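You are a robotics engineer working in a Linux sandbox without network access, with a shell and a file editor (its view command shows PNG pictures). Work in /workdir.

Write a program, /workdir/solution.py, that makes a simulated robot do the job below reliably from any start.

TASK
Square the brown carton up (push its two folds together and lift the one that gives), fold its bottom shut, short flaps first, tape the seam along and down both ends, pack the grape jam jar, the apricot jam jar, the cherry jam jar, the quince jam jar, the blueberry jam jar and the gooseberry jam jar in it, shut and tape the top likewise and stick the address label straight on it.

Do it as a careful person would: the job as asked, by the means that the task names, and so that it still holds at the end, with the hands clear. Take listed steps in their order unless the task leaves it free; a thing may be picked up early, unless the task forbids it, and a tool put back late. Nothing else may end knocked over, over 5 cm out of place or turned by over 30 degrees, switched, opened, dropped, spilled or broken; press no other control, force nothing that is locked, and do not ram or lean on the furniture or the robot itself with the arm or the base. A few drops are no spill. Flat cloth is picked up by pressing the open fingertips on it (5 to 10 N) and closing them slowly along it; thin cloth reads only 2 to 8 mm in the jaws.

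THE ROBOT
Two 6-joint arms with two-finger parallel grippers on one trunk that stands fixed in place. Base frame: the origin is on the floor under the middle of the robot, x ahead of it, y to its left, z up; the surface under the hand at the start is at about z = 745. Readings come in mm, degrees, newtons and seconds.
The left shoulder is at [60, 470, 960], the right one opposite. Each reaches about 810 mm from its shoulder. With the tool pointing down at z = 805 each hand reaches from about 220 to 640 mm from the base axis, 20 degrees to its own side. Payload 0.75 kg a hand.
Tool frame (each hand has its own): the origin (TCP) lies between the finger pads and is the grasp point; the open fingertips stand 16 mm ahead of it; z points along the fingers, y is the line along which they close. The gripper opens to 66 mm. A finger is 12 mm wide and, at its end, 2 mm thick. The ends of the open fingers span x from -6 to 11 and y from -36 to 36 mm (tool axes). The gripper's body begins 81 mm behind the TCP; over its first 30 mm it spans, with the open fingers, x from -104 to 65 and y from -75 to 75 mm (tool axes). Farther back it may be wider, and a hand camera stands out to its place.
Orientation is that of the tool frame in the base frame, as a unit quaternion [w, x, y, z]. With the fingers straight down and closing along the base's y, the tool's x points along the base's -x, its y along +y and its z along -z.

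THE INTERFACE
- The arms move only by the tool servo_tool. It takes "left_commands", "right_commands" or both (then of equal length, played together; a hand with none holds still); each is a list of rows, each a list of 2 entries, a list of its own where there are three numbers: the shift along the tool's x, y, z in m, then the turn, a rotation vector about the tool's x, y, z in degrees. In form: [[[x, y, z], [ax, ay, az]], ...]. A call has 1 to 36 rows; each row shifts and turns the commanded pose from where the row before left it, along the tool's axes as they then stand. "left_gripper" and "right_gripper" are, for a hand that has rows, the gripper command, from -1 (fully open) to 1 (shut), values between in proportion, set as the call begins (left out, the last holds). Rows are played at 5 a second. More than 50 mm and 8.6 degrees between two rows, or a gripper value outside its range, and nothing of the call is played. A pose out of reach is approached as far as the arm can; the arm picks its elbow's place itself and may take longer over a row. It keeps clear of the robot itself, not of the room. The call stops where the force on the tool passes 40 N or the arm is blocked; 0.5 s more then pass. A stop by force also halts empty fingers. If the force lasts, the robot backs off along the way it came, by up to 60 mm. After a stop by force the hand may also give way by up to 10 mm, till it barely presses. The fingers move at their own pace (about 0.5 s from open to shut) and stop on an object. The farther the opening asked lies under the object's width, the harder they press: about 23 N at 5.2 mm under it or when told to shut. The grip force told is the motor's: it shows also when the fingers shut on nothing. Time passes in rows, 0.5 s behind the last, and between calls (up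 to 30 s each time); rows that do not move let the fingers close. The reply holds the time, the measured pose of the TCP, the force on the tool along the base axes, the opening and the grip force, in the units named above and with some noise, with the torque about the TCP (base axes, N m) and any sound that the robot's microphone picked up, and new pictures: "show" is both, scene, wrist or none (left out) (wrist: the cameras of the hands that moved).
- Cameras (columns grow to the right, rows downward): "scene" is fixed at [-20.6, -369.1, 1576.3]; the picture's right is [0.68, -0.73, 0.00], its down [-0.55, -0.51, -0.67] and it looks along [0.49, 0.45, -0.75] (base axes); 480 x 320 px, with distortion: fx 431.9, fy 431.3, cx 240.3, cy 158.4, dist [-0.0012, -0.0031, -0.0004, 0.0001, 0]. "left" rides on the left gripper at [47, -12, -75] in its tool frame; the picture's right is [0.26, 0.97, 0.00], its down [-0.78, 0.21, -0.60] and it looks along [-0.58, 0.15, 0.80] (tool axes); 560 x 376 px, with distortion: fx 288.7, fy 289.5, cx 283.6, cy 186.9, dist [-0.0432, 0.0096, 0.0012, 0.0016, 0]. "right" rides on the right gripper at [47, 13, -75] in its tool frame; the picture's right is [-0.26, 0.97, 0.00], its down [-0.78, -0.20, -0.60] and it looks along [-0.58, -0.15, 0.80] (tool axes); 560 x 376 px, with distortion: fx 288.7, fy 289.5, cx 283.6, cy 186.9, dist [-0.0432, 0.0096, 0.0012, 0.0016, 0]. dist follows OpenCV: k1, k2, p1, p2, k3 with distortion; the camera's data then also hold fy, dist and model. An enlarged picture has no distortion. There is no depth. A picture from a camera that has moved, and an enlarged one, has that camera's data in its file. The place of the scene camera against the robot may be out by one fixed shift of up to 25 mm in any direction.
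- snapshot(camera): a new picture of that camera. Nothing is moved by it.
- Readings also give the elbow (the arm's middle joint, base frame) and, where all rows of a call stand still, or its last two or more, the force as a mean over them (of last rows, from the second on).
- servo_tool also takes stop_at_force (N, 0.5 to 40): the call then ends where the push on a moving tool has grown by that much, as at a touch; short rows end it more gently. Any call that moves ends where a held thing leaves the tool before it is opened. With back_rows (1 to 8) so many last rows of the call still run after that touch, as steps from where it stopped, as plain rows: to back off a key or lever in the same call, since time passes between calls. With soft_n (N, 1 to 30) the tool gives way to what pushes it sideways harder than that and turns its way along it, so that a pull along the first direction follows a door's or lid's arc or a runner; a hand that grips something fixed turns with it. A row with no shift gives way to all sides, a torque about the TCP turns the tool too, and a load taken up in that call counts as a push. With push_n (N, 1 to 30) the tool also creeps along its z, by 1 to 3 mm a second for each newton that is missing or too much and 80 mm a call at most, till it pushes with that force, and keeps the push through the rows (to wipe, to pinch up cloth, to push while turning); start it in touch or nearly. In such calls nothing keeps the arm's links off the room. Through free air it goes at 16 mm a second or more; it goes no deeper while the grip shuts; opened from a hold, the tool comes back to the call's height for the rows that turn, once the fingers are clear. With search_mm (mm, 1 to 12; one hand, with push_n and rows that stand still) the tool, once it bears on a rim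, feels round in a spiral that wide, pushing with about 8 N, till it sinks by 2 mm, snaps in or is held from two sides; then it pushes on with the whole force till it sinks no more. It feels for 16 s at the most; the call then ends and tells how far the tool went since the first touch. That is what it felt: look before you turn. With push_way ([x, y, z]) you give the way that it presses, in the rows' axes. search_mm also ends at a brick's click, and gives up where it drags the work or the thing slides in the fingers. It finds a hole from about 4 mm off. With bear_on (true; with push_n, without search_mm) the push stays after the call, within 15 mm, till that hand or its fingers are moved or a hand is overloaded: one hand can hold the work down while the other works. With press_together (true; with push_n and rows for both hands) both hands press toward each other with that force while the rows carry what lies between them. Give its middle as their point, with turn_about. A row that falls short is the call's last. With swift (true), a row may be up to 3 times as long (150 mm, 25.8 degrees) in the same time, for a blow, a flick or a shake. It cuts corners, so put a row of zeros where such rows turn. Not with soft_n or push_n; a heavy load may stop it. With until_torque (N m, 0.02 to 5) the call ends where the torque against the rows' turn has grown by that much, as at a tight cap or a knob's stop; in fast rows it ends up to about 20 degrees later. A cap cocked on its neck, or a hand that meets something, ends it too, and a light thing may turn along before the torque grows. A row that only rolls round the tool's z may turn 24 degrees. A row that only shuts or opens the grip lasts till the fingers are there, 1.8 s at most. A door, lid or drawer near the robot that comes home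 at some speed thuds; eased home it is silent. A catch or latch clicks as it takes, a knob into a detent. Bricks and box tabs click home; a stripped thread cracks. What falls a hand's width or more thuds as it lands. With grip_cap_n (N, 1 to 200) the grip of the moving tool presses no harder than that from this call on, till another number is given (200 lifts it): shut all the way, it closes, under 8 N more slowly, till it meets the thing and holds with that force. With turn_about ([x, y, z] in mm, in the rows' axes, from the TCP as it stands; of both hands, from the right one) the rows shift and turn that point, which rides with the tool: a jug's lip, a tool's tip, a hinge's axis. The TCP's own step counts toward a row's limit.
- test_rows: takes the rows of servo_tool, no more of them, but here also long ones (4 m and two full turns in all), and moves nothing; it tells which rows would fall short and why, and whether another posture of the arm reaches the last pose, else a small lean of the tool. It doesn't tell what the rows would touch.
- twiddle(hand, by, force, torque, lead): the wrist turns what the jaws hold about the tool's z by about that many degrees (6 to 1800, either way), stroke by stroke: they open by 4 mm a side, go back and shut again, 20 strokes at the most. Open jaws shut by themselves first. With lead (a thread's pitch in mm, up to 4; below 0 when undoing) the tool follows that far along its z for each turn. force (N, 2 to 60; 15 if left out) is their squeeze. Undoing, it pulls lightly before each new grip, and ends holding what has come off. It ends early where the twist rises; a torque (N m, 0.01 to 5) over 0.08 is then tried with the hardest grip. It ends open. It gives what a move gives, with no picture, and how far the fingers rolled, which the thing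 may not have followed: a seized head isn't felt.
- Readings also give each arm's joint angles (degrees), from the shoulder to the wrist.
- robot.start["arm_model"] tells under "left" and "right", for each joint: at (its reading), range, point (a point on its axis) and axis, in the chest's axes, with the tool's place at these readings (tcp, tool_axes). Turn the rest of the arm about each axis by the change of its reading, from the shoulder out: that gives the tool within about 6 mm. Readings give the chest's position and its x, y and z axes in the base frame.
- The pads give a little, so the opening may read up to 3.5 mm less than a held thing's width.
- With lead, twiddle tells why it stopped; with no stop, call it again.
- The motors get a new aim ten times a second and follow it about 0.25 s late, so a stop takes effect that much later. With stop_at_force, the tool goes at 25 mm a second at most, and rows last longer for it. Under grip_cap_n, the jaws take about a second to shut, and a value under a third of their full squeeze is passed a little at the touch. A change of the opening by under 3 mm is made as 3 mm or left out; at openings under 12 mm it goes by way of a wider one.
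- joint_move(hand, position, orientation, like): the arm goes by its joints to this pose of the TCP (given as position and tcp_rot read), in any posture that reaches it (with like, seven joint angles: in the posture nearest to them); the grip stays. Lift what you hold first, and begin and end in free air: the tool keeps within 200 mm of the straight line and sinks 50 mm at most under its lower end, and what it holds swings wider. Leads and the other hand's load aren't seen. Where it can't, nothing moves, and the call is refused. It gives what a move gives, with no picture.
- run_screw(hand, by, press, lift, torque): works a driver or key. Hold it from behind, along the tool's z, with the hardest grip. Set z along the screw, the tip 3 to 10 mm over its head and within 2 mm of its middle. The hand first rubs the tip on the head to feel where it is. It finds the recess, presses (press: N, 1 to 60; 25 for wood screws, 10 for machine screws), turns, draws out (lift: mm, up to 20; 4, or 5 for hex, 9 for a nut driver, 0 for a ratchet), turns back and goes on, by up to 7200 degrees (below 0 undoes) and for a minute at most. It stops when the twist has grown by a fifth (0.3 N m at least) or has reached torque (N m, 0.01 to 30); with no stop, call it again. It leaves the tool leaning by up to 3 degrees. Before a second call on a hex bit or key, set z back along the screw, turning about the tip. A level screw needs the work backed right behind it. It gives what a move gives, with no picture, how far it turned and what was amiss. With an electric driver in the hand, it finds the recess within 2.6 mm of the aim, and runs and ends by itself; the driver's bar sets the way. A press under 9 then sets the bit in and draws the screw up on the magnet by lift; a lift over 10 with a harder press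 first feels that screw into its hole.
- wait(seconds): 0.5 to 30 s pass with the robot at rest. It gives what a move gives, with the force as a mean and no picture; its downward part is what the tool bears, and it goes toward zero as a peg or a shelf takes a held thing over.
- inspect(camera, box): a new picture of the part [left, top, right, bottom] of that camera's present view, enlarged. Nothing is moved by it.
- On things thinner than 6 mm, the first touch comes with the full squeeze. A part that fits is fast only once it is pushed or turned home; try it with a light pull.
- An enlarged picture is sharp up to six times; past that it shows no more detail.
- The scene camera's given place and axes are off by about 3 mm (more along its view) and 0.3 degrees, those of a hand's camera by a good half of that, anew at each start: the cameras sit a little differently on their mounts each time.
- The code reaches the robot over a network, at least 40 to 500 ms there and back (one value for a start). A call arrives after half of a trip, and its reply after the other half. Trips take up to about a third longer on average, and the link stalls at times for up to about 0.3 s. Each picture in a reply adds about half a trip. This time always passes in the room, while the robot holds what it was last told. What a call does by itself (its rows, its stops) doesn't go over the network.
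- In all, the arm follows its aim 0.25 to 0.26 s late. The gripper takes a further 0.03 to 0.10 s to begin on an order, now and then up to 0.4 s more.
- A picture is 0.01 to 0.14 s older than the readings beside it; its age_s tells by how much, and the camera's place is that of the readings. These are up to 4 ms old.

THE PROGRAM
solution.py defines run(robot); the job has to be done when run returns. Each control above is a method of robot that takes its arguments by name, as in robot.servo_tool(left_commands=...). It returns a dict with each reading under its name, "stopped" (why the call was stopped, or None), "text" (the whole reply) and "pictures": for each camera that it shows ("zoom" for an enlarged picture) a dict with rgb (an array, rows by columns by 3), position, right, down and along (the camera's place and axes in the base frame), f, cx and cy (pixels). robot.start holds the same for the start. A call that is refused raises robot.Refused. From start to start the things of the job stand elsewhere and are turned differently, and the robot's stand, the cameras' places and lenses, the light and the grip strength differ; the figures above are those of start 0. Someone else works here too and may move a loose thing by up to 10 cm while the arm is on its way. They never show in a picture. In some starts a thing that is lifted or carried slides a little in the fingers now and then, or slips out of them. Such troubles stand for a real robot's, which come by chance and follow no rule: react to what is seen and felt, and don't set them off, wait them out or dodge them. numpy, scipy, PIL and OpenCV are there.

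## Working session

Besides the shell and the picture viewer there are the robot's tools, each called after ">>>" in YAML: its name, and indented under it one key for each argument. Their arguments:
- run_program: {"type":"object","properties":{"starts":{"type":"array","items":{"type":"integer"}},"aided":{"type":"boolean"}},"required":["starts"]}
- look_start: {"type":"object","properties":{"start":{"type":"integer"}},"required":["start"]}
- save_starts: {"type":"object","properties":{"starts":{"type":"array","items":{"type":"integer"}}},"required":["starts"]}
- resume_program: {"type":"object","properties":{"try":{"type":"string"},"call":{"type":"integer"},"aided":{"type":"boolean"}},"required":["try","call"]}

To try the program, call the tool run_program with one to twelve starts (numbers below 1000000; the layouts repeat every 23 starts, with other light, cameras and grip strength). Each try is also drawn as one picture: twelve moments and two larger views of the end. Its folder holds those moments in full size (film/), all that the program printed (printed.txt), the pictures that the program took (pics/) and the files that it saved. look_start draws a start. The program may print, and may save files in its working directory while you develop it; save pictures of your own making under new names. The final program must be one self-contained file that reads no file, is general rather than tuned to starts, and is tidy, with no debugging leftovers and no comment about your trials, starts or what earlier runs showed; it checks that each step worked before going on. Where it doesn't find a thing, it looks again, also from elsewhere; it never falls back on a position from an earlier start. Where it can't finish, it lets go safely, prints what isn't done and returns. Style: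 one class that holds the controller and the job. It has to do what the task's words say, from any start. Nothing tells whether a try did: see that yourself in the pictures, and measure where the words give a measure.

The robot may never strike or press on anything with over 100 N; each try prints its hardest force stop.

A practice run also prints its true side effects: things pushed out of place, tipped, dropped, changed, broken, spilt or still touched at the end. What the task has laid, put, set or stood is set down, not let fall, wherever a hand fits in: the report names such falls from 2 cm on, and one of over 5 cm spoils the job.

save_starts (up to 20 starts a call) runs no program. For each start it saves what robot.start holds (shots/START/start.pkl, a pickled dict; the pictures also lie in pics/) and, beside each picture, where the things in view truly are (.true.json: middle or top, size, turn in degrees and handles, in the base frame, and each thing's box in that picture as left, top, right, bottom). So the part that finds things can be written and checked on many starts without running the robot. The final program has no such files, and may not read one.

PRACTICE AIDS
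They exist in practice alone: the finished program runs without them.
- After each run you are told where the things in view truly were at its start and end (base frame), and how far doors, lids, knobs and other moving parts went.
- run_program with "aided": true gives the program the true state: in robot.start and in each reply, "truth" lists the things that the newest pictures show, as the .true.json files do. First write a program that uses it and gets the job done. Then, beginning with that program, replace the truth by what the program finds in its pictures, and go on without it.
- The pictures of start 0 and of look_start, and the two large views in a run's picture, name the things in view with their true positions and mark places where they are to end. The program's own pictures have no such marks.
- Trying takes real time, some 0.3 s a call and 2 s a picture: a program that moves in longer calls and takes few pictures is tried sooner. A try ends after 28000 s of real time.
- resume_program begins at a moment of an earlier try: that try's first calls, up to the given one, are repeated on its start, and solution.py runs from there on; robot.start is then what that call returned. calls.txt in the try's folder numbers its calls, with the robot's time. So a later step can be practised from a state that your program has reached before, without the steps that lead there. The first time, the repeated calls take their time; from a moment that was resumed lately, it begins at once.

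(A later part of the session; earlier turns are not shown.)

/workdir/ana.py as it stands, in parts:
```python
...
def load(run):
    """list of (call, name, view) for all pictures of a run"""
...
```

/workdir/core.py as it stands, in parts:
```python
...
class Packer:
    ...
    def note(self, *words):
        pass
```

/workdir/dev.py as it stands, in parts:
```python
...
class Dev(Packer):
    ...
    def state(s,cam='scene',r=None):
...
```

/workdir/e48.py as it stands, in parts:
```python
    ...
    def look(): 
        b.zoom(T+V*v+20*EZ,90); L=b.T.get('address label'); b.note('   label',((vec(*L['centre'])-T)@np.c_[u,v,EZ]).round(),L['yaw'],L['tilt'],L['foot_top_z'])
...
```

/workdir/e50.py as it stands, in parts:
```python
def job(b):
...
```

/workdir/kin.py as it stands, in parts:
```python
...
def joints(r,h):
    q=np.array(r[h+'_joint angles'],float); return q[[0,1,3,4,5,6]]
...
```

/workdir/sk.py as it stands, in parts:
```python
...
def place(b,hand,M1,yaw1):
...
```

```bash
cd /workdir && mkdir -p old && mv e[0-9]*.py t[0-9].py cal[1-7].py bot.py kin.py fitk.py mosaic.py ana.py old/ && cp core.py dev.py sk.py gun.py dry.py mk.sh old/ && cat > p1_geo.py <<'E'
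"""Set up a flat carton, pack six jam jars in it, tape it shut and label it."""
from functools import partial
from itertools import product

import cv2
import numpy as np
from scipy.optimize import least_squares, linear_sum_assignment
from scipy.spatial.transform import Rotation

HANDS = ("left", "right")
SIDE = {"left": -1, "right": 1}
EX, EY, EZ = np.eye(3)
TABLE = 745.0

# The arm: its six joints leave out the third reading, which never moves.
LIMITS = np.array([[-175, 175], [-104, 70], [2, 178], [-175, 175], [-105, 126], [-175, 175.0]])
PEDESTAL, UPPER_ARM, FOREARM, HAND, ELBOW_BEND = 127.0, 305.94, 300.0, 199.7, 11.31
FRICTION = np.array([0.245, 0.19, 0.41, 0.09, 0.09, 0.26])
FRICTION_OF_LOAD = np.array([0, 0.37, 0, 0, 0, 0])
SOFTNESS = np.array([0.65, 0.169, 0.144, 0.58, 0.412, 0.93])
LEVERS = np.array([8, 8, 6, 3, 3.5, 0.8])
TIP = np.array([3, 0, 16.0])
CAMERA = np.array([47, 0, -75.0])
NO_LOAD = 0.0, np.zeros(3), np.zeros((0, 3))

# The carton: half its inner length and width, its board, and its flaps (long, short).
LONG, SHORT, BOARD = 100.0, 70.0, 3.5
HINGE, FLAP = (48.5, 44.5), (70.0, 71.0)
OPEN, SHUT = (0, 0, 0, 0), (90, 90, 90, 90)

# The jars in the order of packing, and where they go in the carton.
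JARS = ("grape", "apricot", "cherry", "quince", "blueberry", "gooseberry")
SLOTS = ((1, -1), (-1, -1), (1, 1), (-1, 1), (0, -1), (0, 1))
JAR_RADIUS, JAR_HEIGHT, LID_LEVEL = 25.0, 57.0, TABLE + 67

# The tape gun in its own frame: from the middle of the handle, x toward the roller and z along the roll's axis.
ROLL, ROLLER = np.array([126, 24, 0.0]), np.array([234.5, -34, 0.0])
GUN_LEVEL, GUN_MASS, GUN_CENTRE = TABLE + 29, 0.62, np.array([109, 28, 0.0])

LABEL_LENGTH, LABEL_WIDTH, LABEL_LEVEL = 114.0, 76.0, TABLE + 75


# ---------------------------------------------------------------------- vectors and poses

def vec(*a):
    return np.array(a, float)


def unit(v):
    return np.asarray(v, float) / np.linalg.norm(v)


def rot(axis, degrees=1.0):
    return cv2.Rodrigues(np.asarray(axis, float) * np.radians(degrees))[0]


def rotvec(R):
    return Rotation.from_matrix(R).as_rotvec(degrees=True)


def cos(degrees):
    return np.cos(np.radians(degrees))


def sin(degrees):
    return np.sin(np.radians(degrees))


def wrap(degrees):
    return (degrees + 180) % 360 - 180


def heading(yaw):
    return vec(cos(yaw), sin(yaw), 0)


def yaw_of(way):
    return np.degrees(np.arctan2(way[1], way[0]))


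def slant(toward, lean):
    """The way down, leaning by so many degrees toward a level way."""
    return toward * sin(lean) - EZ * cos(lean)


def frame(z, x=None, y=None):
    """Axes with the given z, and x or y as near as may be to the one given."""
    z = unit(z)
    if x is None:
        x = np.cross(y, z)
    x = unit(x - z * (z @ x))
    return np.c_[x, np.cross(z, x), z]


def down(yaw=0.0, pitch=0.0, roll=0.0):
    """Tool axes with the fingers down; a negative pitch leans them toward the yaw's way."""
    return rot(EZ, yaw) @ rot(EY, pitch) @ rot(EX, roll) @ np.diag([-1.0, 1, -1])


def tips_at(point, R):
    """The pose that has the middle of the fingertips at the point."""
    return point - R @ TIP, R


def moved(pose, by):
    return pose[0] + by, pose[1]


def backed(pose, distance):
    return moved(pose, -distance * pose[1][:, 2])


def fork(point, way, lean, side, roll, width):
    """The rear finger's pad at the point, to push along a level way; the hand leans back, and aside by `side`."""
    R = rot(way, side) @ frame(slant(way, lean), x=roll * np.cross(way, EZ))
    across = R[:, 1] * np.sign(R[:, 1] @ way)
    return tips_at(point + across * width / 2 + 6 * abs(sin(side)) * EZ, R)


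def claw(point, way, aside, rise, roll):
    """One open finger's pad at the point, facing along the way and upward; the hand comes in from aside."""
    face = (way * cos(12) - aside * sin(12)) * cos(22) + EZ * sin(22)
    level = unit(np.cross(EZ, face))
    level *= np.sign(level @ aside)
    upward = np.cross(face, level)
    back = level * cos(rise) + upward * np.sign(upward[2]) * sin(rise)
    R = frame(-back * cos(5) - face * sin(5), y=roll * (face * cos(5) - back * sin(5)))
    return tips_at(point + R @ vec(-6 * np.sign(R[:, 0] @ way), 33 * roll, 0), R)


def looking(target, yaw, rise, distance, roll=0):
    """The pose from which the hand's camera sees the target clear of the fingers."""
    way = slant(heading(yaw), 90 - rise)
    R = rot(way, roll) @ down(yaw, rise - 66)
    return target - distance * way - R @ CAMERA, R


def line(start, waypoints, step=30.0, turn=6.0, about=TIP):
    """Poses along straight legs, on which the tool point `about` moves evenly."""
    (p0, R0), poses = start, []
    for p, R in waypoints:
        v, a, b = rotvec(R0.T @ R), p0 + R0 @ about, p + R @ about
        n = int(np.ceil(max(1, np.linalg.norm(p - p0) / step, np.linalg.norm(v) / turn)))
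        for t in np.arange(1, n + 1) / n:
            Rt = R0 @ rot(v, t)
            poses.append((a + (b - a) * t - Rt @ about, Rt))
        p0, R0 = p, R
    return poses


def best(options, score, enough=10.0):
    """The first option that scores enough, else the best one, with its score."""
    top = None, -999.0
    for option in options:
        value = score(option)
        if value >= enough:
            return option, value
        if value > top[1] + 0.3:
            top = option, value
    return top


# ---------------------------------------------------------------------- the arms

def arm_at(hand, tilt=(0, 0)):
    """An arm's side, shoulder and base axes, with its pedestal tilted about x and y."""
    axes = rot((*tilt, 0))
    return SIDE[hand], vec(60, -470 * SIDE[hand], 960 - PEDESTAL) + PEDESTAL * axes[:, 2], axes


AS_READ = {hand: arm_at(hand) for hand in HANDS}


def chain(arm, q):
    """Elbow, wrist, tool axes and joint axes at these joint angles."""
    s, shoulder, base = arm
    R1 = base @ rot(EZ, s * q[0])
    R3 = R1 @ rot(EY, q[1] + q[2])
    R4 = R3 @ rot(EZ, s * q[3])
    R = R4 @ rot(EY, q[4]) @ rot(EZ, s * q[5])
    elbow = shoulder + R1 @ vec(sin(q[1] + ELBOW_BEND), 0, cos(q[1] + ELBOW_BEND)) * UPPER_ARM
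    axes = np.array([s * R1[:, 2], R1[:, 1], R1[:, 1], s * R3[:, 2], R4[:, 1], s * R[:, 2]])
    return elbow, elbow + R3[:, 2] * FOREARM, R, axes


def fk(arm, q):
    _, wrist, R, _ = chain(arm, q)
    return wrist + R[:, 2] * HAND, R


def ik(arm, pose, near=None, flip=0):
    """Joint angles for a pose: those nearest to `near`, else with the given wrist flip; None if out of reach."""
    (s, shoulder, base), (p, R) = arm, pose
    w = (p - R[:, 2] * HAND - shoulder) @ base
    d = np.linalg.norm(w)
    if not 60 < d < UPPER_ARM + FOREARM - 1:
        return None
    lift = np.degrees(np.arccos((UPPER_ARM**2 + d * d - FOREARM**2) / (2 * UPPER_ARM * d)))
    bend = np.degrees(np.arccos((UPPER_ARM**2 + FOREARM**2 - d * d) / (2 * UPPER_ARM * FOREARM)))
    q1, q2, q3 = yaw_of(w), np.degrees(np.arccos(w[2] / d)) - lift - ELBOW_BEND, 180 - bend + ELBOW_BEND
    M = (base @ rot(EZ, q1) @ rot(EY, q2 + q3)).T @ R
    q4, q5, q6 = yaw_of(M[:, 2]), np.degrees(np.arccos(np.clip(M[2, 2], -1, 1))), yaw_of((-M[2, 0], M[2, 1]))
    both = [vec(s * q1, q2, q3, s * q4, q5, s * q6),
            vec(s * q1, q2, q3, s * wrap(q4 + 180), -q5, s * wrap(q6 + 180))]
    if near is None:
        return both[flip]
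    return min((near + wrap(q - near) for q in both), key=lambda q: abs(q - near).sum())


def follow(arm, poses, q):
    """Joint angles along the poses, going on from q; None if one is out of reach."""
    angles = []
    for pose in poses:
        q = None if q is None else ik(arm, pose, q)
        if q is None:
            return None
        angles.append(q)
    return np.array(angles)


def margin(q):
    """Degrees left to the nearest joint limit."""
    return -999.0 if q is None else min((q - LIMITS[:, 0]).min(), (LIMITS[:, 1] - q).min())


def comfort(angles):
    """How far a run of joint angles keeps from the limits, a straight wrist and a straight elbow."""
    if angles is None:
        return -999.0
    return 2 * min(margin(angles) - 6, (angles[:, 4] * np.sign(angles[0, 4])).min() - 10, angles[:, 2].min() - 28)


def sag(arm, q, load, push):
    """Degrees by which each joint gives way to gravity and to the tool's push.

    The load is a mass and its place in the tool; the push is a force in the base frame and its place in the tool.
    """
    elbow, wrist, R, axes = chain(arm, q)
    shoulder, weight = arm[1], -9.81 * EZ
    forces = [((shoulder + elbow) / 2, 0.55 * weight), ((elbow + wrist) / 2, 0.78 * weight),
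              (wrist + R @ vec(-9, 0, 95), 0.87 * weight), (wrist + R @ (load[1] + HAND * EZ), load[0] * weight),
              (wrist + R @ (push[3:] + HAND * EZ), -push[:3])]
    places, forces = np.array(forces).transpose(1, 0, 2)
    pivots = zip([shoulder] * 2 + [elbow] + [wrist] * 3, (0, 0, 1, 2, 2, 2), axes)
    return SOFTNESS * [np.cross(places[k:] - pivot, forces[k:]).sum(0) @ axis for pivot, k, axis in pivots] / 1000


# ---------------------------------------------------------------------- shapes and distances

def block(low, high, place=(0, 0, 0), axes=np.eye(3)):
    """A box from corner to corner in the given frame, as its middle, axes and half sizes."""
    low, high = vec(*low), vec(*high)
    return place + axes @ (low + high) / 2, axes, abs(high - low) / 2


def skin(blocks, spacing=20.0):
    """Points all over the faces of the blocks."""
    points = []
    for middle, axes, half in blocks:
        grid = np.stack(np.meshgrid(*[np.linspace(-1, 1, 2 + int(2 * h / spacing)) for h in half]), -1).reshape(-1, 3)
        points.append(middle + (grid[abs(grid).max(1) == 1] * half) @ axes.T)
    return np.concatenate(points)


def gaps(points, blocks):
    """Each point's distance from the nearest block; negative inside one."""
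    out = np.full(len(points), 99.0)
    centre, radius = (points.max(0) + points.min(0)) / 2, np.linalg.norm(np.ptp(points, axis=0)) / 2
    for middle, axes, half in blocks:
        if (abs((centre - middle) @ axes) - half).max() < radius + 40:
            d = abs((points - middle) @ axes) - half
            out = np.minimum(out, np.sqrt((np.maximum(d, 0) ** 2).sum(1)) + np.minimum(d.max(1), 0))
    return out


# The gripper's body in the tool frame: rail, hand camera, depth camera and motor.
BODY = [block((-22, -75, -108), (22, 75, -81)), block((20, -28, -104), (65, 28, -76)),
        block((-104, -23, -147), (-40, 23, -103)), block((-42, -32, -200), (28, 32, -108))]
BODY_SKIN = skin(BODY, 24)
PLATFORM = block((-300, -700, 774), (184, 700, 840))
TABLE_TOP = block((0, -900, TABLE - 99), (999, 900, TABLE))
GUN = [block((-65, -11, -15), (70, 11, 15)), block((70, -30, -29), (180, 78, 29)),
       block((150, -47, -29), (246, 0, 29))]


def finger_skin(width):
    """Points on the edges of both tapered fingers, from their tips back."""
    t = np.linspace(0, 90, 10)
    x, inner, outer = np.minimum(6 + 0.33 * t, 30), 0.09 * t, np.minimum(2 + 0.42 * t, 24)
    return np.stack([np.c_[TIP[0] + a * x, b * (width / 2 + y), TIP[2] - t]
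                     for a in (-1, 1) for b in (-1, 1) for y in (inner, outer)], 1).reshape(-1, 3)


def clearance(arm, q, blocks, width=66.0):
    """The distance of hand and forearm from the blocks; only the fingers may come down to the table."""
    elbow, wrist, R, _ = chain(arm, q)
    hand = wrist + (np.r_[BODY_SKIN, finger_skin(width)] + HAND * EZ) @ R.T
    return min(gaps(hand, blocks).min(), gaps(np.linspace(wrist, elbow, 9), blocks).min() - 42,
               hand[:len(BODY_SKIN), 2].min() - TABLE)


def arm_blocks(arm, q):
    elbow, wrist, R, _ = chain(arm, q)
    p = wrist + HAND * R[:, 2]
    return [(p + R @ middle, R, half) for middle, _, half in BODY] + [
        block((-20, -45, -81), (20, 45, -20), p, R),
        block((-40, -40, -30), (40, 40, FOREARM), wrist, frame(elbow - wrist, x=EZ + 0.01))]


# ---------------------------------------------------------------------- the carton

def carton(x, y, yaw, roll=0, skew=90, upper=OPEN, lower=OPEN):
    """A carton's state. Its own z runs from the lower to the upper flaps; `skew` is 90 when it is square.

    The flaps are given by how far they are folded in, on the walls at its -y, +x, +y and -x.
    """
    return vec(x, y, yaw, roll, skew, *upper, *lower)


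def carton_corners(state):
    side = vec(cos(state[4]), sin(state[4]), 0)
    return [a * LONG * EX + b * SHORT * side for a, b in ((-1, -1), (1, -1), (1, 1), (-1, 1))]


def own_plates(state):
    """The four walls and the eight flaps as blocks, in the carton's own frame."""
    corners, walls, flaps = carton_corners(state), [], [[], []]
    for k in range(4):
        a, b = corners[k], corners[(k + 1) % 4]
        half, hinge = (LONG, SHORT)[k % 2], HINGE[k % 2]
        along = (b - a) / (2 * half)
        axes = np.array([[along[0], -along[1], 0], [along[1], along[0], 0], [0, 0, 1]])
        middle = (a + b) / 2 - BOARD / 2 * axes[:, 1]
        walls.append((middle, axes, vec(half, BOARD / 2, hinge)))
        for end, sign in enumerate((1, -1)):
            turned = axes @ rot(EX, -sign * state[5 + 4 * end + k])
            flaps[end].append((middle + sign * (hinge * EZ + FLAP[k % 2] / 2 * turned[:, 2]), turned,
                               vec(half - 2, BOARD / 2, FLAP[k % 2] / 2)))
    return walls + flaps[0] + flaps[1]


def carton_pose(state, own=None):
    """The carton's middle and axes as it rests on the table."""
    K = rot(EZ, state[2]) @ rot(EX, state[3])
    lowest = min(K[2] @ middle - abs(K[2] @ axes) @ half for middle, axes, half in own or own_plates(state))
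    return vec(state[0], state[1], TABLE - lowest), K


def plates(state):
    own = own_plates(state)
    M, K = carton_pose(state, own)
    return [(M + K @ middle, K @ axes, half) for middle, axes, half in own]


def hinge_of(M, way, long):
    """The middle of the upper hinge whose flap folds along the way."""
    return M - ((SHORT if long else LONG) + BOARD / 2) * way + HINGE[not long] * EZ


def on_flap(M, way, long, angle, radius):
    """A point on the outside of that flap, folded in by the angle."""
    return hinge_of(M, way, long) + rot(np.cross(EZ, way), angle) @ (radius * EZ - BOARD / 2 * way)


def pinching(M, way, long, angle, radius, along, lean, roll):
    """The jaws on that flap, from above and leaning along it."""
    edge = np.cross(EZ, way)
    turn = rot(edge, angle)
    return tips_at(hinge_of(M, way, long) + turn @ (radius * EZ + along * edge),
                   turn @ frame(slant(edge, lean), y=roll * way))
E
cat > p3_ctl.py <<'E'


class Packer:
    """The controller of both arms, the camera work and the job.

    Whatever goes wrong in a step raises RuntimeError; the step is then tried anew from a fresh look.
    """

    def __init__(self, robot):
        self.robot, self.last = robot, robot.start
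        self.arm = dict(AS_READ)
        self.errors = {hand: np.zeros(14) for hand in HANDS}
        self.load = {hand: NO_LOAD for hand in HANDS}
        self.command, self.q, self.slack, self.push = {}, {}, {}, {}
        self.things = {"unseen": [block((0, -900, 0), (900, 900, TABLE + 110)),
                                  block((0, -320, 0), (20, 320, 400), vec(590, 0, TABLE), rot(EY, 20))]}
        self.box = self.gun = self.gun_home = self.grasp = self.label = None
        self.jars = {}
        for hand in HANDS:
            self.resync(hand)

    # ------------------------------------------------------------------ arm control

    def call(self, tool, **arguments):
        reply = getattr(self.robot, tool)(**arguments)
        if "left_position" in reply:
            self.last = reply
        return reply

    def read_pose(self, hand):
        w, x, y, z = self.last[hand + "_tcp_rot"]
        return vec(*self.last[hand + "_position"]), Rotation.from_quat([x, y, z, w]).as_matrix()

    def read_joints(self, hand):
        q = np.delete(vec(*self.last[hand + "_joint angles"]), 2)
        exact = ik(AS_READ[hand], self.read_pose(hand), q)
        return q if exact is None or abs(exact - q).max() > 1 else exact

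    def measured(self, hand):
        """Where the tool truly is."""
        return fk(self.arm[hand], self.read_joints(hand) + self.errors[hand][:6])

    def aim(self, hand):
        """Where the tool was last meant to be."""
        return fk(self.arm[hand], self.q[hand])

    def lag(self, hand, spot=TIP):
        """How far a point of the tool is from where it was meant to be."""
        (p, R), (p0, R0) = self.measured(hand), self.aim(hand)
        return p + R @ spot - p0 - R0 @ spot

    def resync(self, hand):
        """Take the present pose as the commanded one, as the robot does after a stop."""
        self.command[hand] = self.read_pose(hand)
        self.q[hand] = self.read_joints(hand) + self.errors[hand][:6]
        self.slack[hand], self.push[hand] = np.zeros(6), np.r_[0, 0, 0, TIP]

    def motor_pose(self, hand):
        """The pose to command so that the soft joints come to their aim against gravity, friction and the push."""
        give = sag(self.arm[hand], self.q[hand], self.load[hand], self.push[hand])
        drag = (FRICTION + FRICTION_OF_LOAD * abs(give)) * self.slack[hand]
        return fk(AS_READ[hand], self.q[hand] - give + drag - self.errors[hand][:6])

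    def check(self, reply, hands):
        short = [hand for hand in hands if f"{hand} hand out of reach" in reply["text"]]
        for hand in HANDS if reply["stopped"] else short:
            self.resync(hand)
        if reply["stopped"] or short:
            raise RuntimeError(reply["stopped"] or f"the {short[0]} hand fell short")

    def play(self, paths, grips=None, pushes=None, **options):
        """Move the hands through their lists of poses together, let them come to rest, and tell what was heard.

        On the way each hand's push goes over to the one given: a force and, if not the fingertips, its place.
        """
        count, plans, heard = max(len(poses) for poses in paths.values()), {}, ""
        for hand, poses in paths.items():
            angles = follow(self.arm[hand], poses, self.q[hand])
            if angles is None or margin(angles - self.errors[hand][:6]) < 1.5:
                raise RuntimeError(f"the {hand} hand can't reach its place")
            angles = [self.q[hand], *angles] + [angles[-1]] * (count + 2 - len(poses))
            slack, old, plans[hand] = self.slack[hand], self.push[hand], []
            new = np.r_[(pushes or {}).get(hand, old), TIP][:6]
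            for k, (before, q) in enumerate(zip(angles, angles[1:])):
                slack = np.clip(slack + (q - before) / 0.15, -1, 1)
                plans[hand].append((q, slack, old + (new - old) * min(1, (k + 1) / count)))
            plans[hand].append((angles[-1], np.zeros(6), new))
        for first in range(0, count + 3, 36):
            arguments = dict(options)
            for hand, plan in plans.items():
                rows = arguments[hand + "_commands"] = []
                for self.q[hand], self.slack[hand], self.push[hand] in plan[first:first + 36]:
                    (p0, R0), (p, R) = self.command[hand], self.motor_pose(hand)
                    share = 1 / max(1, np.linalg.norm(p - p0) / 49, np.linalg.norm(rotvec(R0.T @ R)) / 8.5)
                    shift, turn = share * (p - p0), share * rotvec(R0.T @ R)
                    rows.append([(shift @ R0 / 1000).tolist(), turn.tolist()])
                    self.command[hand] = p0 + shift, R0 @ rot(turn)
                if hand in (grips or {}):
                    arguments[hand + "_gripper"] = float(1 - np.clip(grips[hand], 0, 66) / 33)
            reply = self.call("servo_tool", **arguments)
            self.check(reply, paths)
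            heard += str(reply.get("heard", ""))
        return heard

    def move(self, hand, *waypoints, step=20.0, turn=6.0, about=TIP, grip=None, push=None, **options):
        poses = line(self.aim(hand), waypoints or [self.aim(hand)] * 2, step, turn, about)
        return self.play({hand: poses}, None if grip is None else {hand: grip},
                         None if push is None else {hand: np.r_[push, about]}, **options)

    def move_both(self, makers, *keys, step=12.0, grip=None, pushes=None):
        """Both hands go in step through the poses that their makers give for the keys."""
        paths = {hand: [self.aim(hand)] for hand in HANDS}
        for key in keys:
            legs = {hand: line(paths[hand][-1], [makers[hand](*key)], step) for hand in HANDS}
            count = max(len(leg) for leg in legs.values())
            for hand, leg in legs.items():
                (p0, R0), (p, R) = paths[hand][-1], leg[-1]
                paths[hand] += [tips_at((p0 + R0 @ TIP) * (1 - t) + (p + R @ TIP) * t, R0 @ rot(rotvec(R0.T @ R), t))
                                for t in np.arange(1, count + 1) / count]
        self.play({hand: poses[1:] for hand, poses in paths.items()},
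                  None if grip is None else dict.fromkeys(HANDS, grip), pushes)

    def shift(self, hand, by, **options):
        return self.move(hand, moved(self.aim(hand), by), **options)

    def grip(self, hand, width, **options):
        self.move(hand, grip=width, **options)
        return self.last[hand + "_gripper_width"]

    def settle(self, hand, within=1.2):
        """In free air, close up on the aim."""
        for _ in range(4):
            if np.linalg.norm(self.lag(hand)) < within:
                return
            error = self.q[hand] - self.read_joints(hand) - self.errors[hand][:6]
            self.slack[hand] = np.sign(error) * (abs(error) * LEVERS > within / 4)
            self.play({hand: [self.aim(hand)]})

    def bear(self, hand, force, spot=TIP, most=12.0):
        """Press with the force, and tell how far from the aim the surface was met; the aim goes there."""
        way, total = unit(force), 0.0
        self.move(hand, push=force, about=spot)
        for _ in range(3):
            further = np.clip(total + self.lag(hand, spot) @ way, -most, most) - total
            if abs(further) < 1.5:
                break
            self.shift(hand, further * way, step=3)
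            total += further
        return total * way

    def swing(self, hand, q):
        """Go straight to these joint angles, by the joints."""
        before = self.q[hand]
        self.q[hand], self.slack[hand], self.push[hand] = q, np.zeros(6), np.r_[0, 0, 0, TIP]
        position, axes = self.motor_pose(hand)
        x, y, z, w = Rotation.from_matrix(axes).as_quat().tolist()
        try:
            reply = self.call("joint_move", hand=hand, position=position.tolist(), orientation=[w, x, y, z],
                              like=np.insert(q - self.errors[hand][:6], 2, 0).tolist())
        except self.robot.Refused:
            self.q[hand] = before
            return False
        self.command[hand] = position, axes
        self.check(reply, [hand])
        if abs(self.read_joints(hand) + self.errors[hand][:6] - q).max() > 15:
            self.q[hand] = ik(self.arm[hand], self.aim(hand), self.read_joints(hand))
            raise RuntimeError(f"the {hand} arm came into another posture")
        return True

    # ------------------------------------------------------------------ planning

    def fixed(self, *but):
        """Blocks round everything on the table but the carton and the things named."""
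        return [PLATFORM] + [b for name, blocks in self.things.items() if name not in but for b in blocks]

    def other_arm(self, hand):
        other = HANDS[hand == "left"]
        return arm_blocks(self.arm[other], self.q[other])

    def suits(self, hand, poses, blocks=None, width=66.0, q=None):
        """How well a path suits the arm (below 0: not at all), and its joint angles in the best posture."""
        arm = self.arm[hand]
        if any(ik(arm, pose) is None for pose in poses):
            return -999.0, None
        poses = line(poses[0], poses, 35, 12)
        firsts = [ik(arm, poses[0], flip=flip) for flip in (0, 1)] if q is None else [q]
        angles = max((follow(arm, poses, first) for first in firsts), key=comfort)
        value, blocks = comfort(angles), self.fixed() if blocks is None else blocks
        if value > -15 and blocks:
            value = min(value, min(clearance(arm, q, blocks, width) for q in angles) - 3)
        return value, angles

    def choose(self, hand, maker, options, keys, blocks=None, width=66.0):
        """The maker of poses bound to the option that suits the arm at the keys, and how well it does."""
        def score(option):
            return self.suits(hand, [maker(*option, *key) for key in keys], blocks, width)[0]

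        option, value = best(options, score)
        self.note("choose", hand, round(value), option)
        return partial(maker, *option or ()), value

    def plan(self, hand, *arguments, **options):
        maker, value = self.choose(hand, *arguments, **options)
        if value < -8:
            raise RuntimeError(f"the {hand} hand has no room")
        return maker

    def room(self, hand, q, blocks):
        """The distance of the arm and its load from the blocks."""
        room, points = clearance(self.arm[hand], q, blocks), self.load[hand][2]
        if len(points):
            p, R = fk(self.arm[hand], q)
            room = min(room, gaps(p + points @ R.T, blocks).min())
        return room

    def route(self, hand, goal):
        """Joint angles by way of which the arm gets to the goal through free air."""
        arm, start = self.arm[hand], self.q[hand]
        blocks = self.fixed() + self.other_arm(hand) + [TABLE_TOP] + ([] if self.box is None else plates(self.box))
        ends = [(q, self.room(hand, q, blocks)) for q in (start, goal)]

        def free(a, b):
            return all(self.room(hand, q, blocks) >= min(30, *[room - 3 + abs(q - end).max() / 2 for end, room in ends])
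                       for q in np.linspace(a, b, 3 + int(abs(b - a).max() / 3))[1:-1])

        def exits(q):
            pose = fk(arm, q)
            ways = [ik(arm, moved(backed(pose, back), up * EZ), q)
                    for up, back in ((70, 0), (50, 50), (0, 80), (150, 0), (130, 80))]
            return [[]] + [[way] for way in ways if margin(way) > 6 and free(q, way)]

        if free(start, goal):
            return [goal]
        random = np.random.default_rng(0)
        pairs = sorted(product(exits(start), exits(goal)), key=lambda pair: len(pair[0] + pair[1]))
        for attempt in range(len(pairs) + 600):
            (out, back), between = pairs[attempt % len(pairs)], []
            if attempt >= len(pairs):
                share = random.random(6) if attempt % 2 else random.random()
                q = start + (goal - start) * share + random.normal([0, -15, -10, 0, 0, 0], [15, 15, 15, 20, 20, 20])
                if margin(q) < 8 or abs(q[4]) < 12 or q[2] < 30 or self.room(hand, q, blocks) < 30:
                    continue
                between = [q]
            legs = (out or [start]) + between + (back or [goal])
            if all(free(a, b) for a, b in zip(legs, legs[1:])):
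                return out + between + back + [goal]
        raise RuntimeError(f"the {hand} arm finds no free way")

    def go(self, hand, *poses):
        """Travel through free air to the first pose, in the posture that suits all of them best."""
        value, angles = self.suits(hand, poses, [])
        if value < -10:
            raise RuntimeError(f"the {hand} hand can't reach its place")
        legs = self.route(hand, angles[0])
        while legs:
            if self.swing(hand, legs[0]):
                legs.pop(0)
            elif abs(legs[0] - self.q[hand]).max() > 8:
                legs.insert(0, (legs[0] + self.q[hand]) / 2)
            else:
                raise RuntimeError(f"the {hand} arm finds no free way")

    def go_both(self, makers, keys):
        for hand in HANDS:
            self.go(hand, *[makers[hand](*key) for key in keys])

    def park(self, hand):
        self.go(hand, (vec(290, -400 * SIDE[hand], 1060), down(0)))
E
```

```text
(no output)
```

```bash
cd /workdir && ls && wc -l *.py
```

```text
__pycache__
cal.pkl
cal10.py
cal11.py
cal12.py
cal8.py
cal9.py
core.py
des.py
dev.py
dry.py
gun.py
lay.py
mk.sh
mont.py
old
p1_geo.py
p3_ctl.py
pics
runs
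savecal.py
shots
show.sh
sk.py
solution.py
start0
v
    30 cal10.py
    24 cal11.py
    23 cal12.py
    14 cal8.py
    30 cal9.py
   566 core.py
    50 des.py
   115 dev.py
    29 dry.py
    95 gun.py
    22 lay.py
    16 mont.py
   370 p1_geo.py
   268 p3_ctl.py
     5 savecal.py
   160 sk.py
   956 solution.py
  2773 total
```

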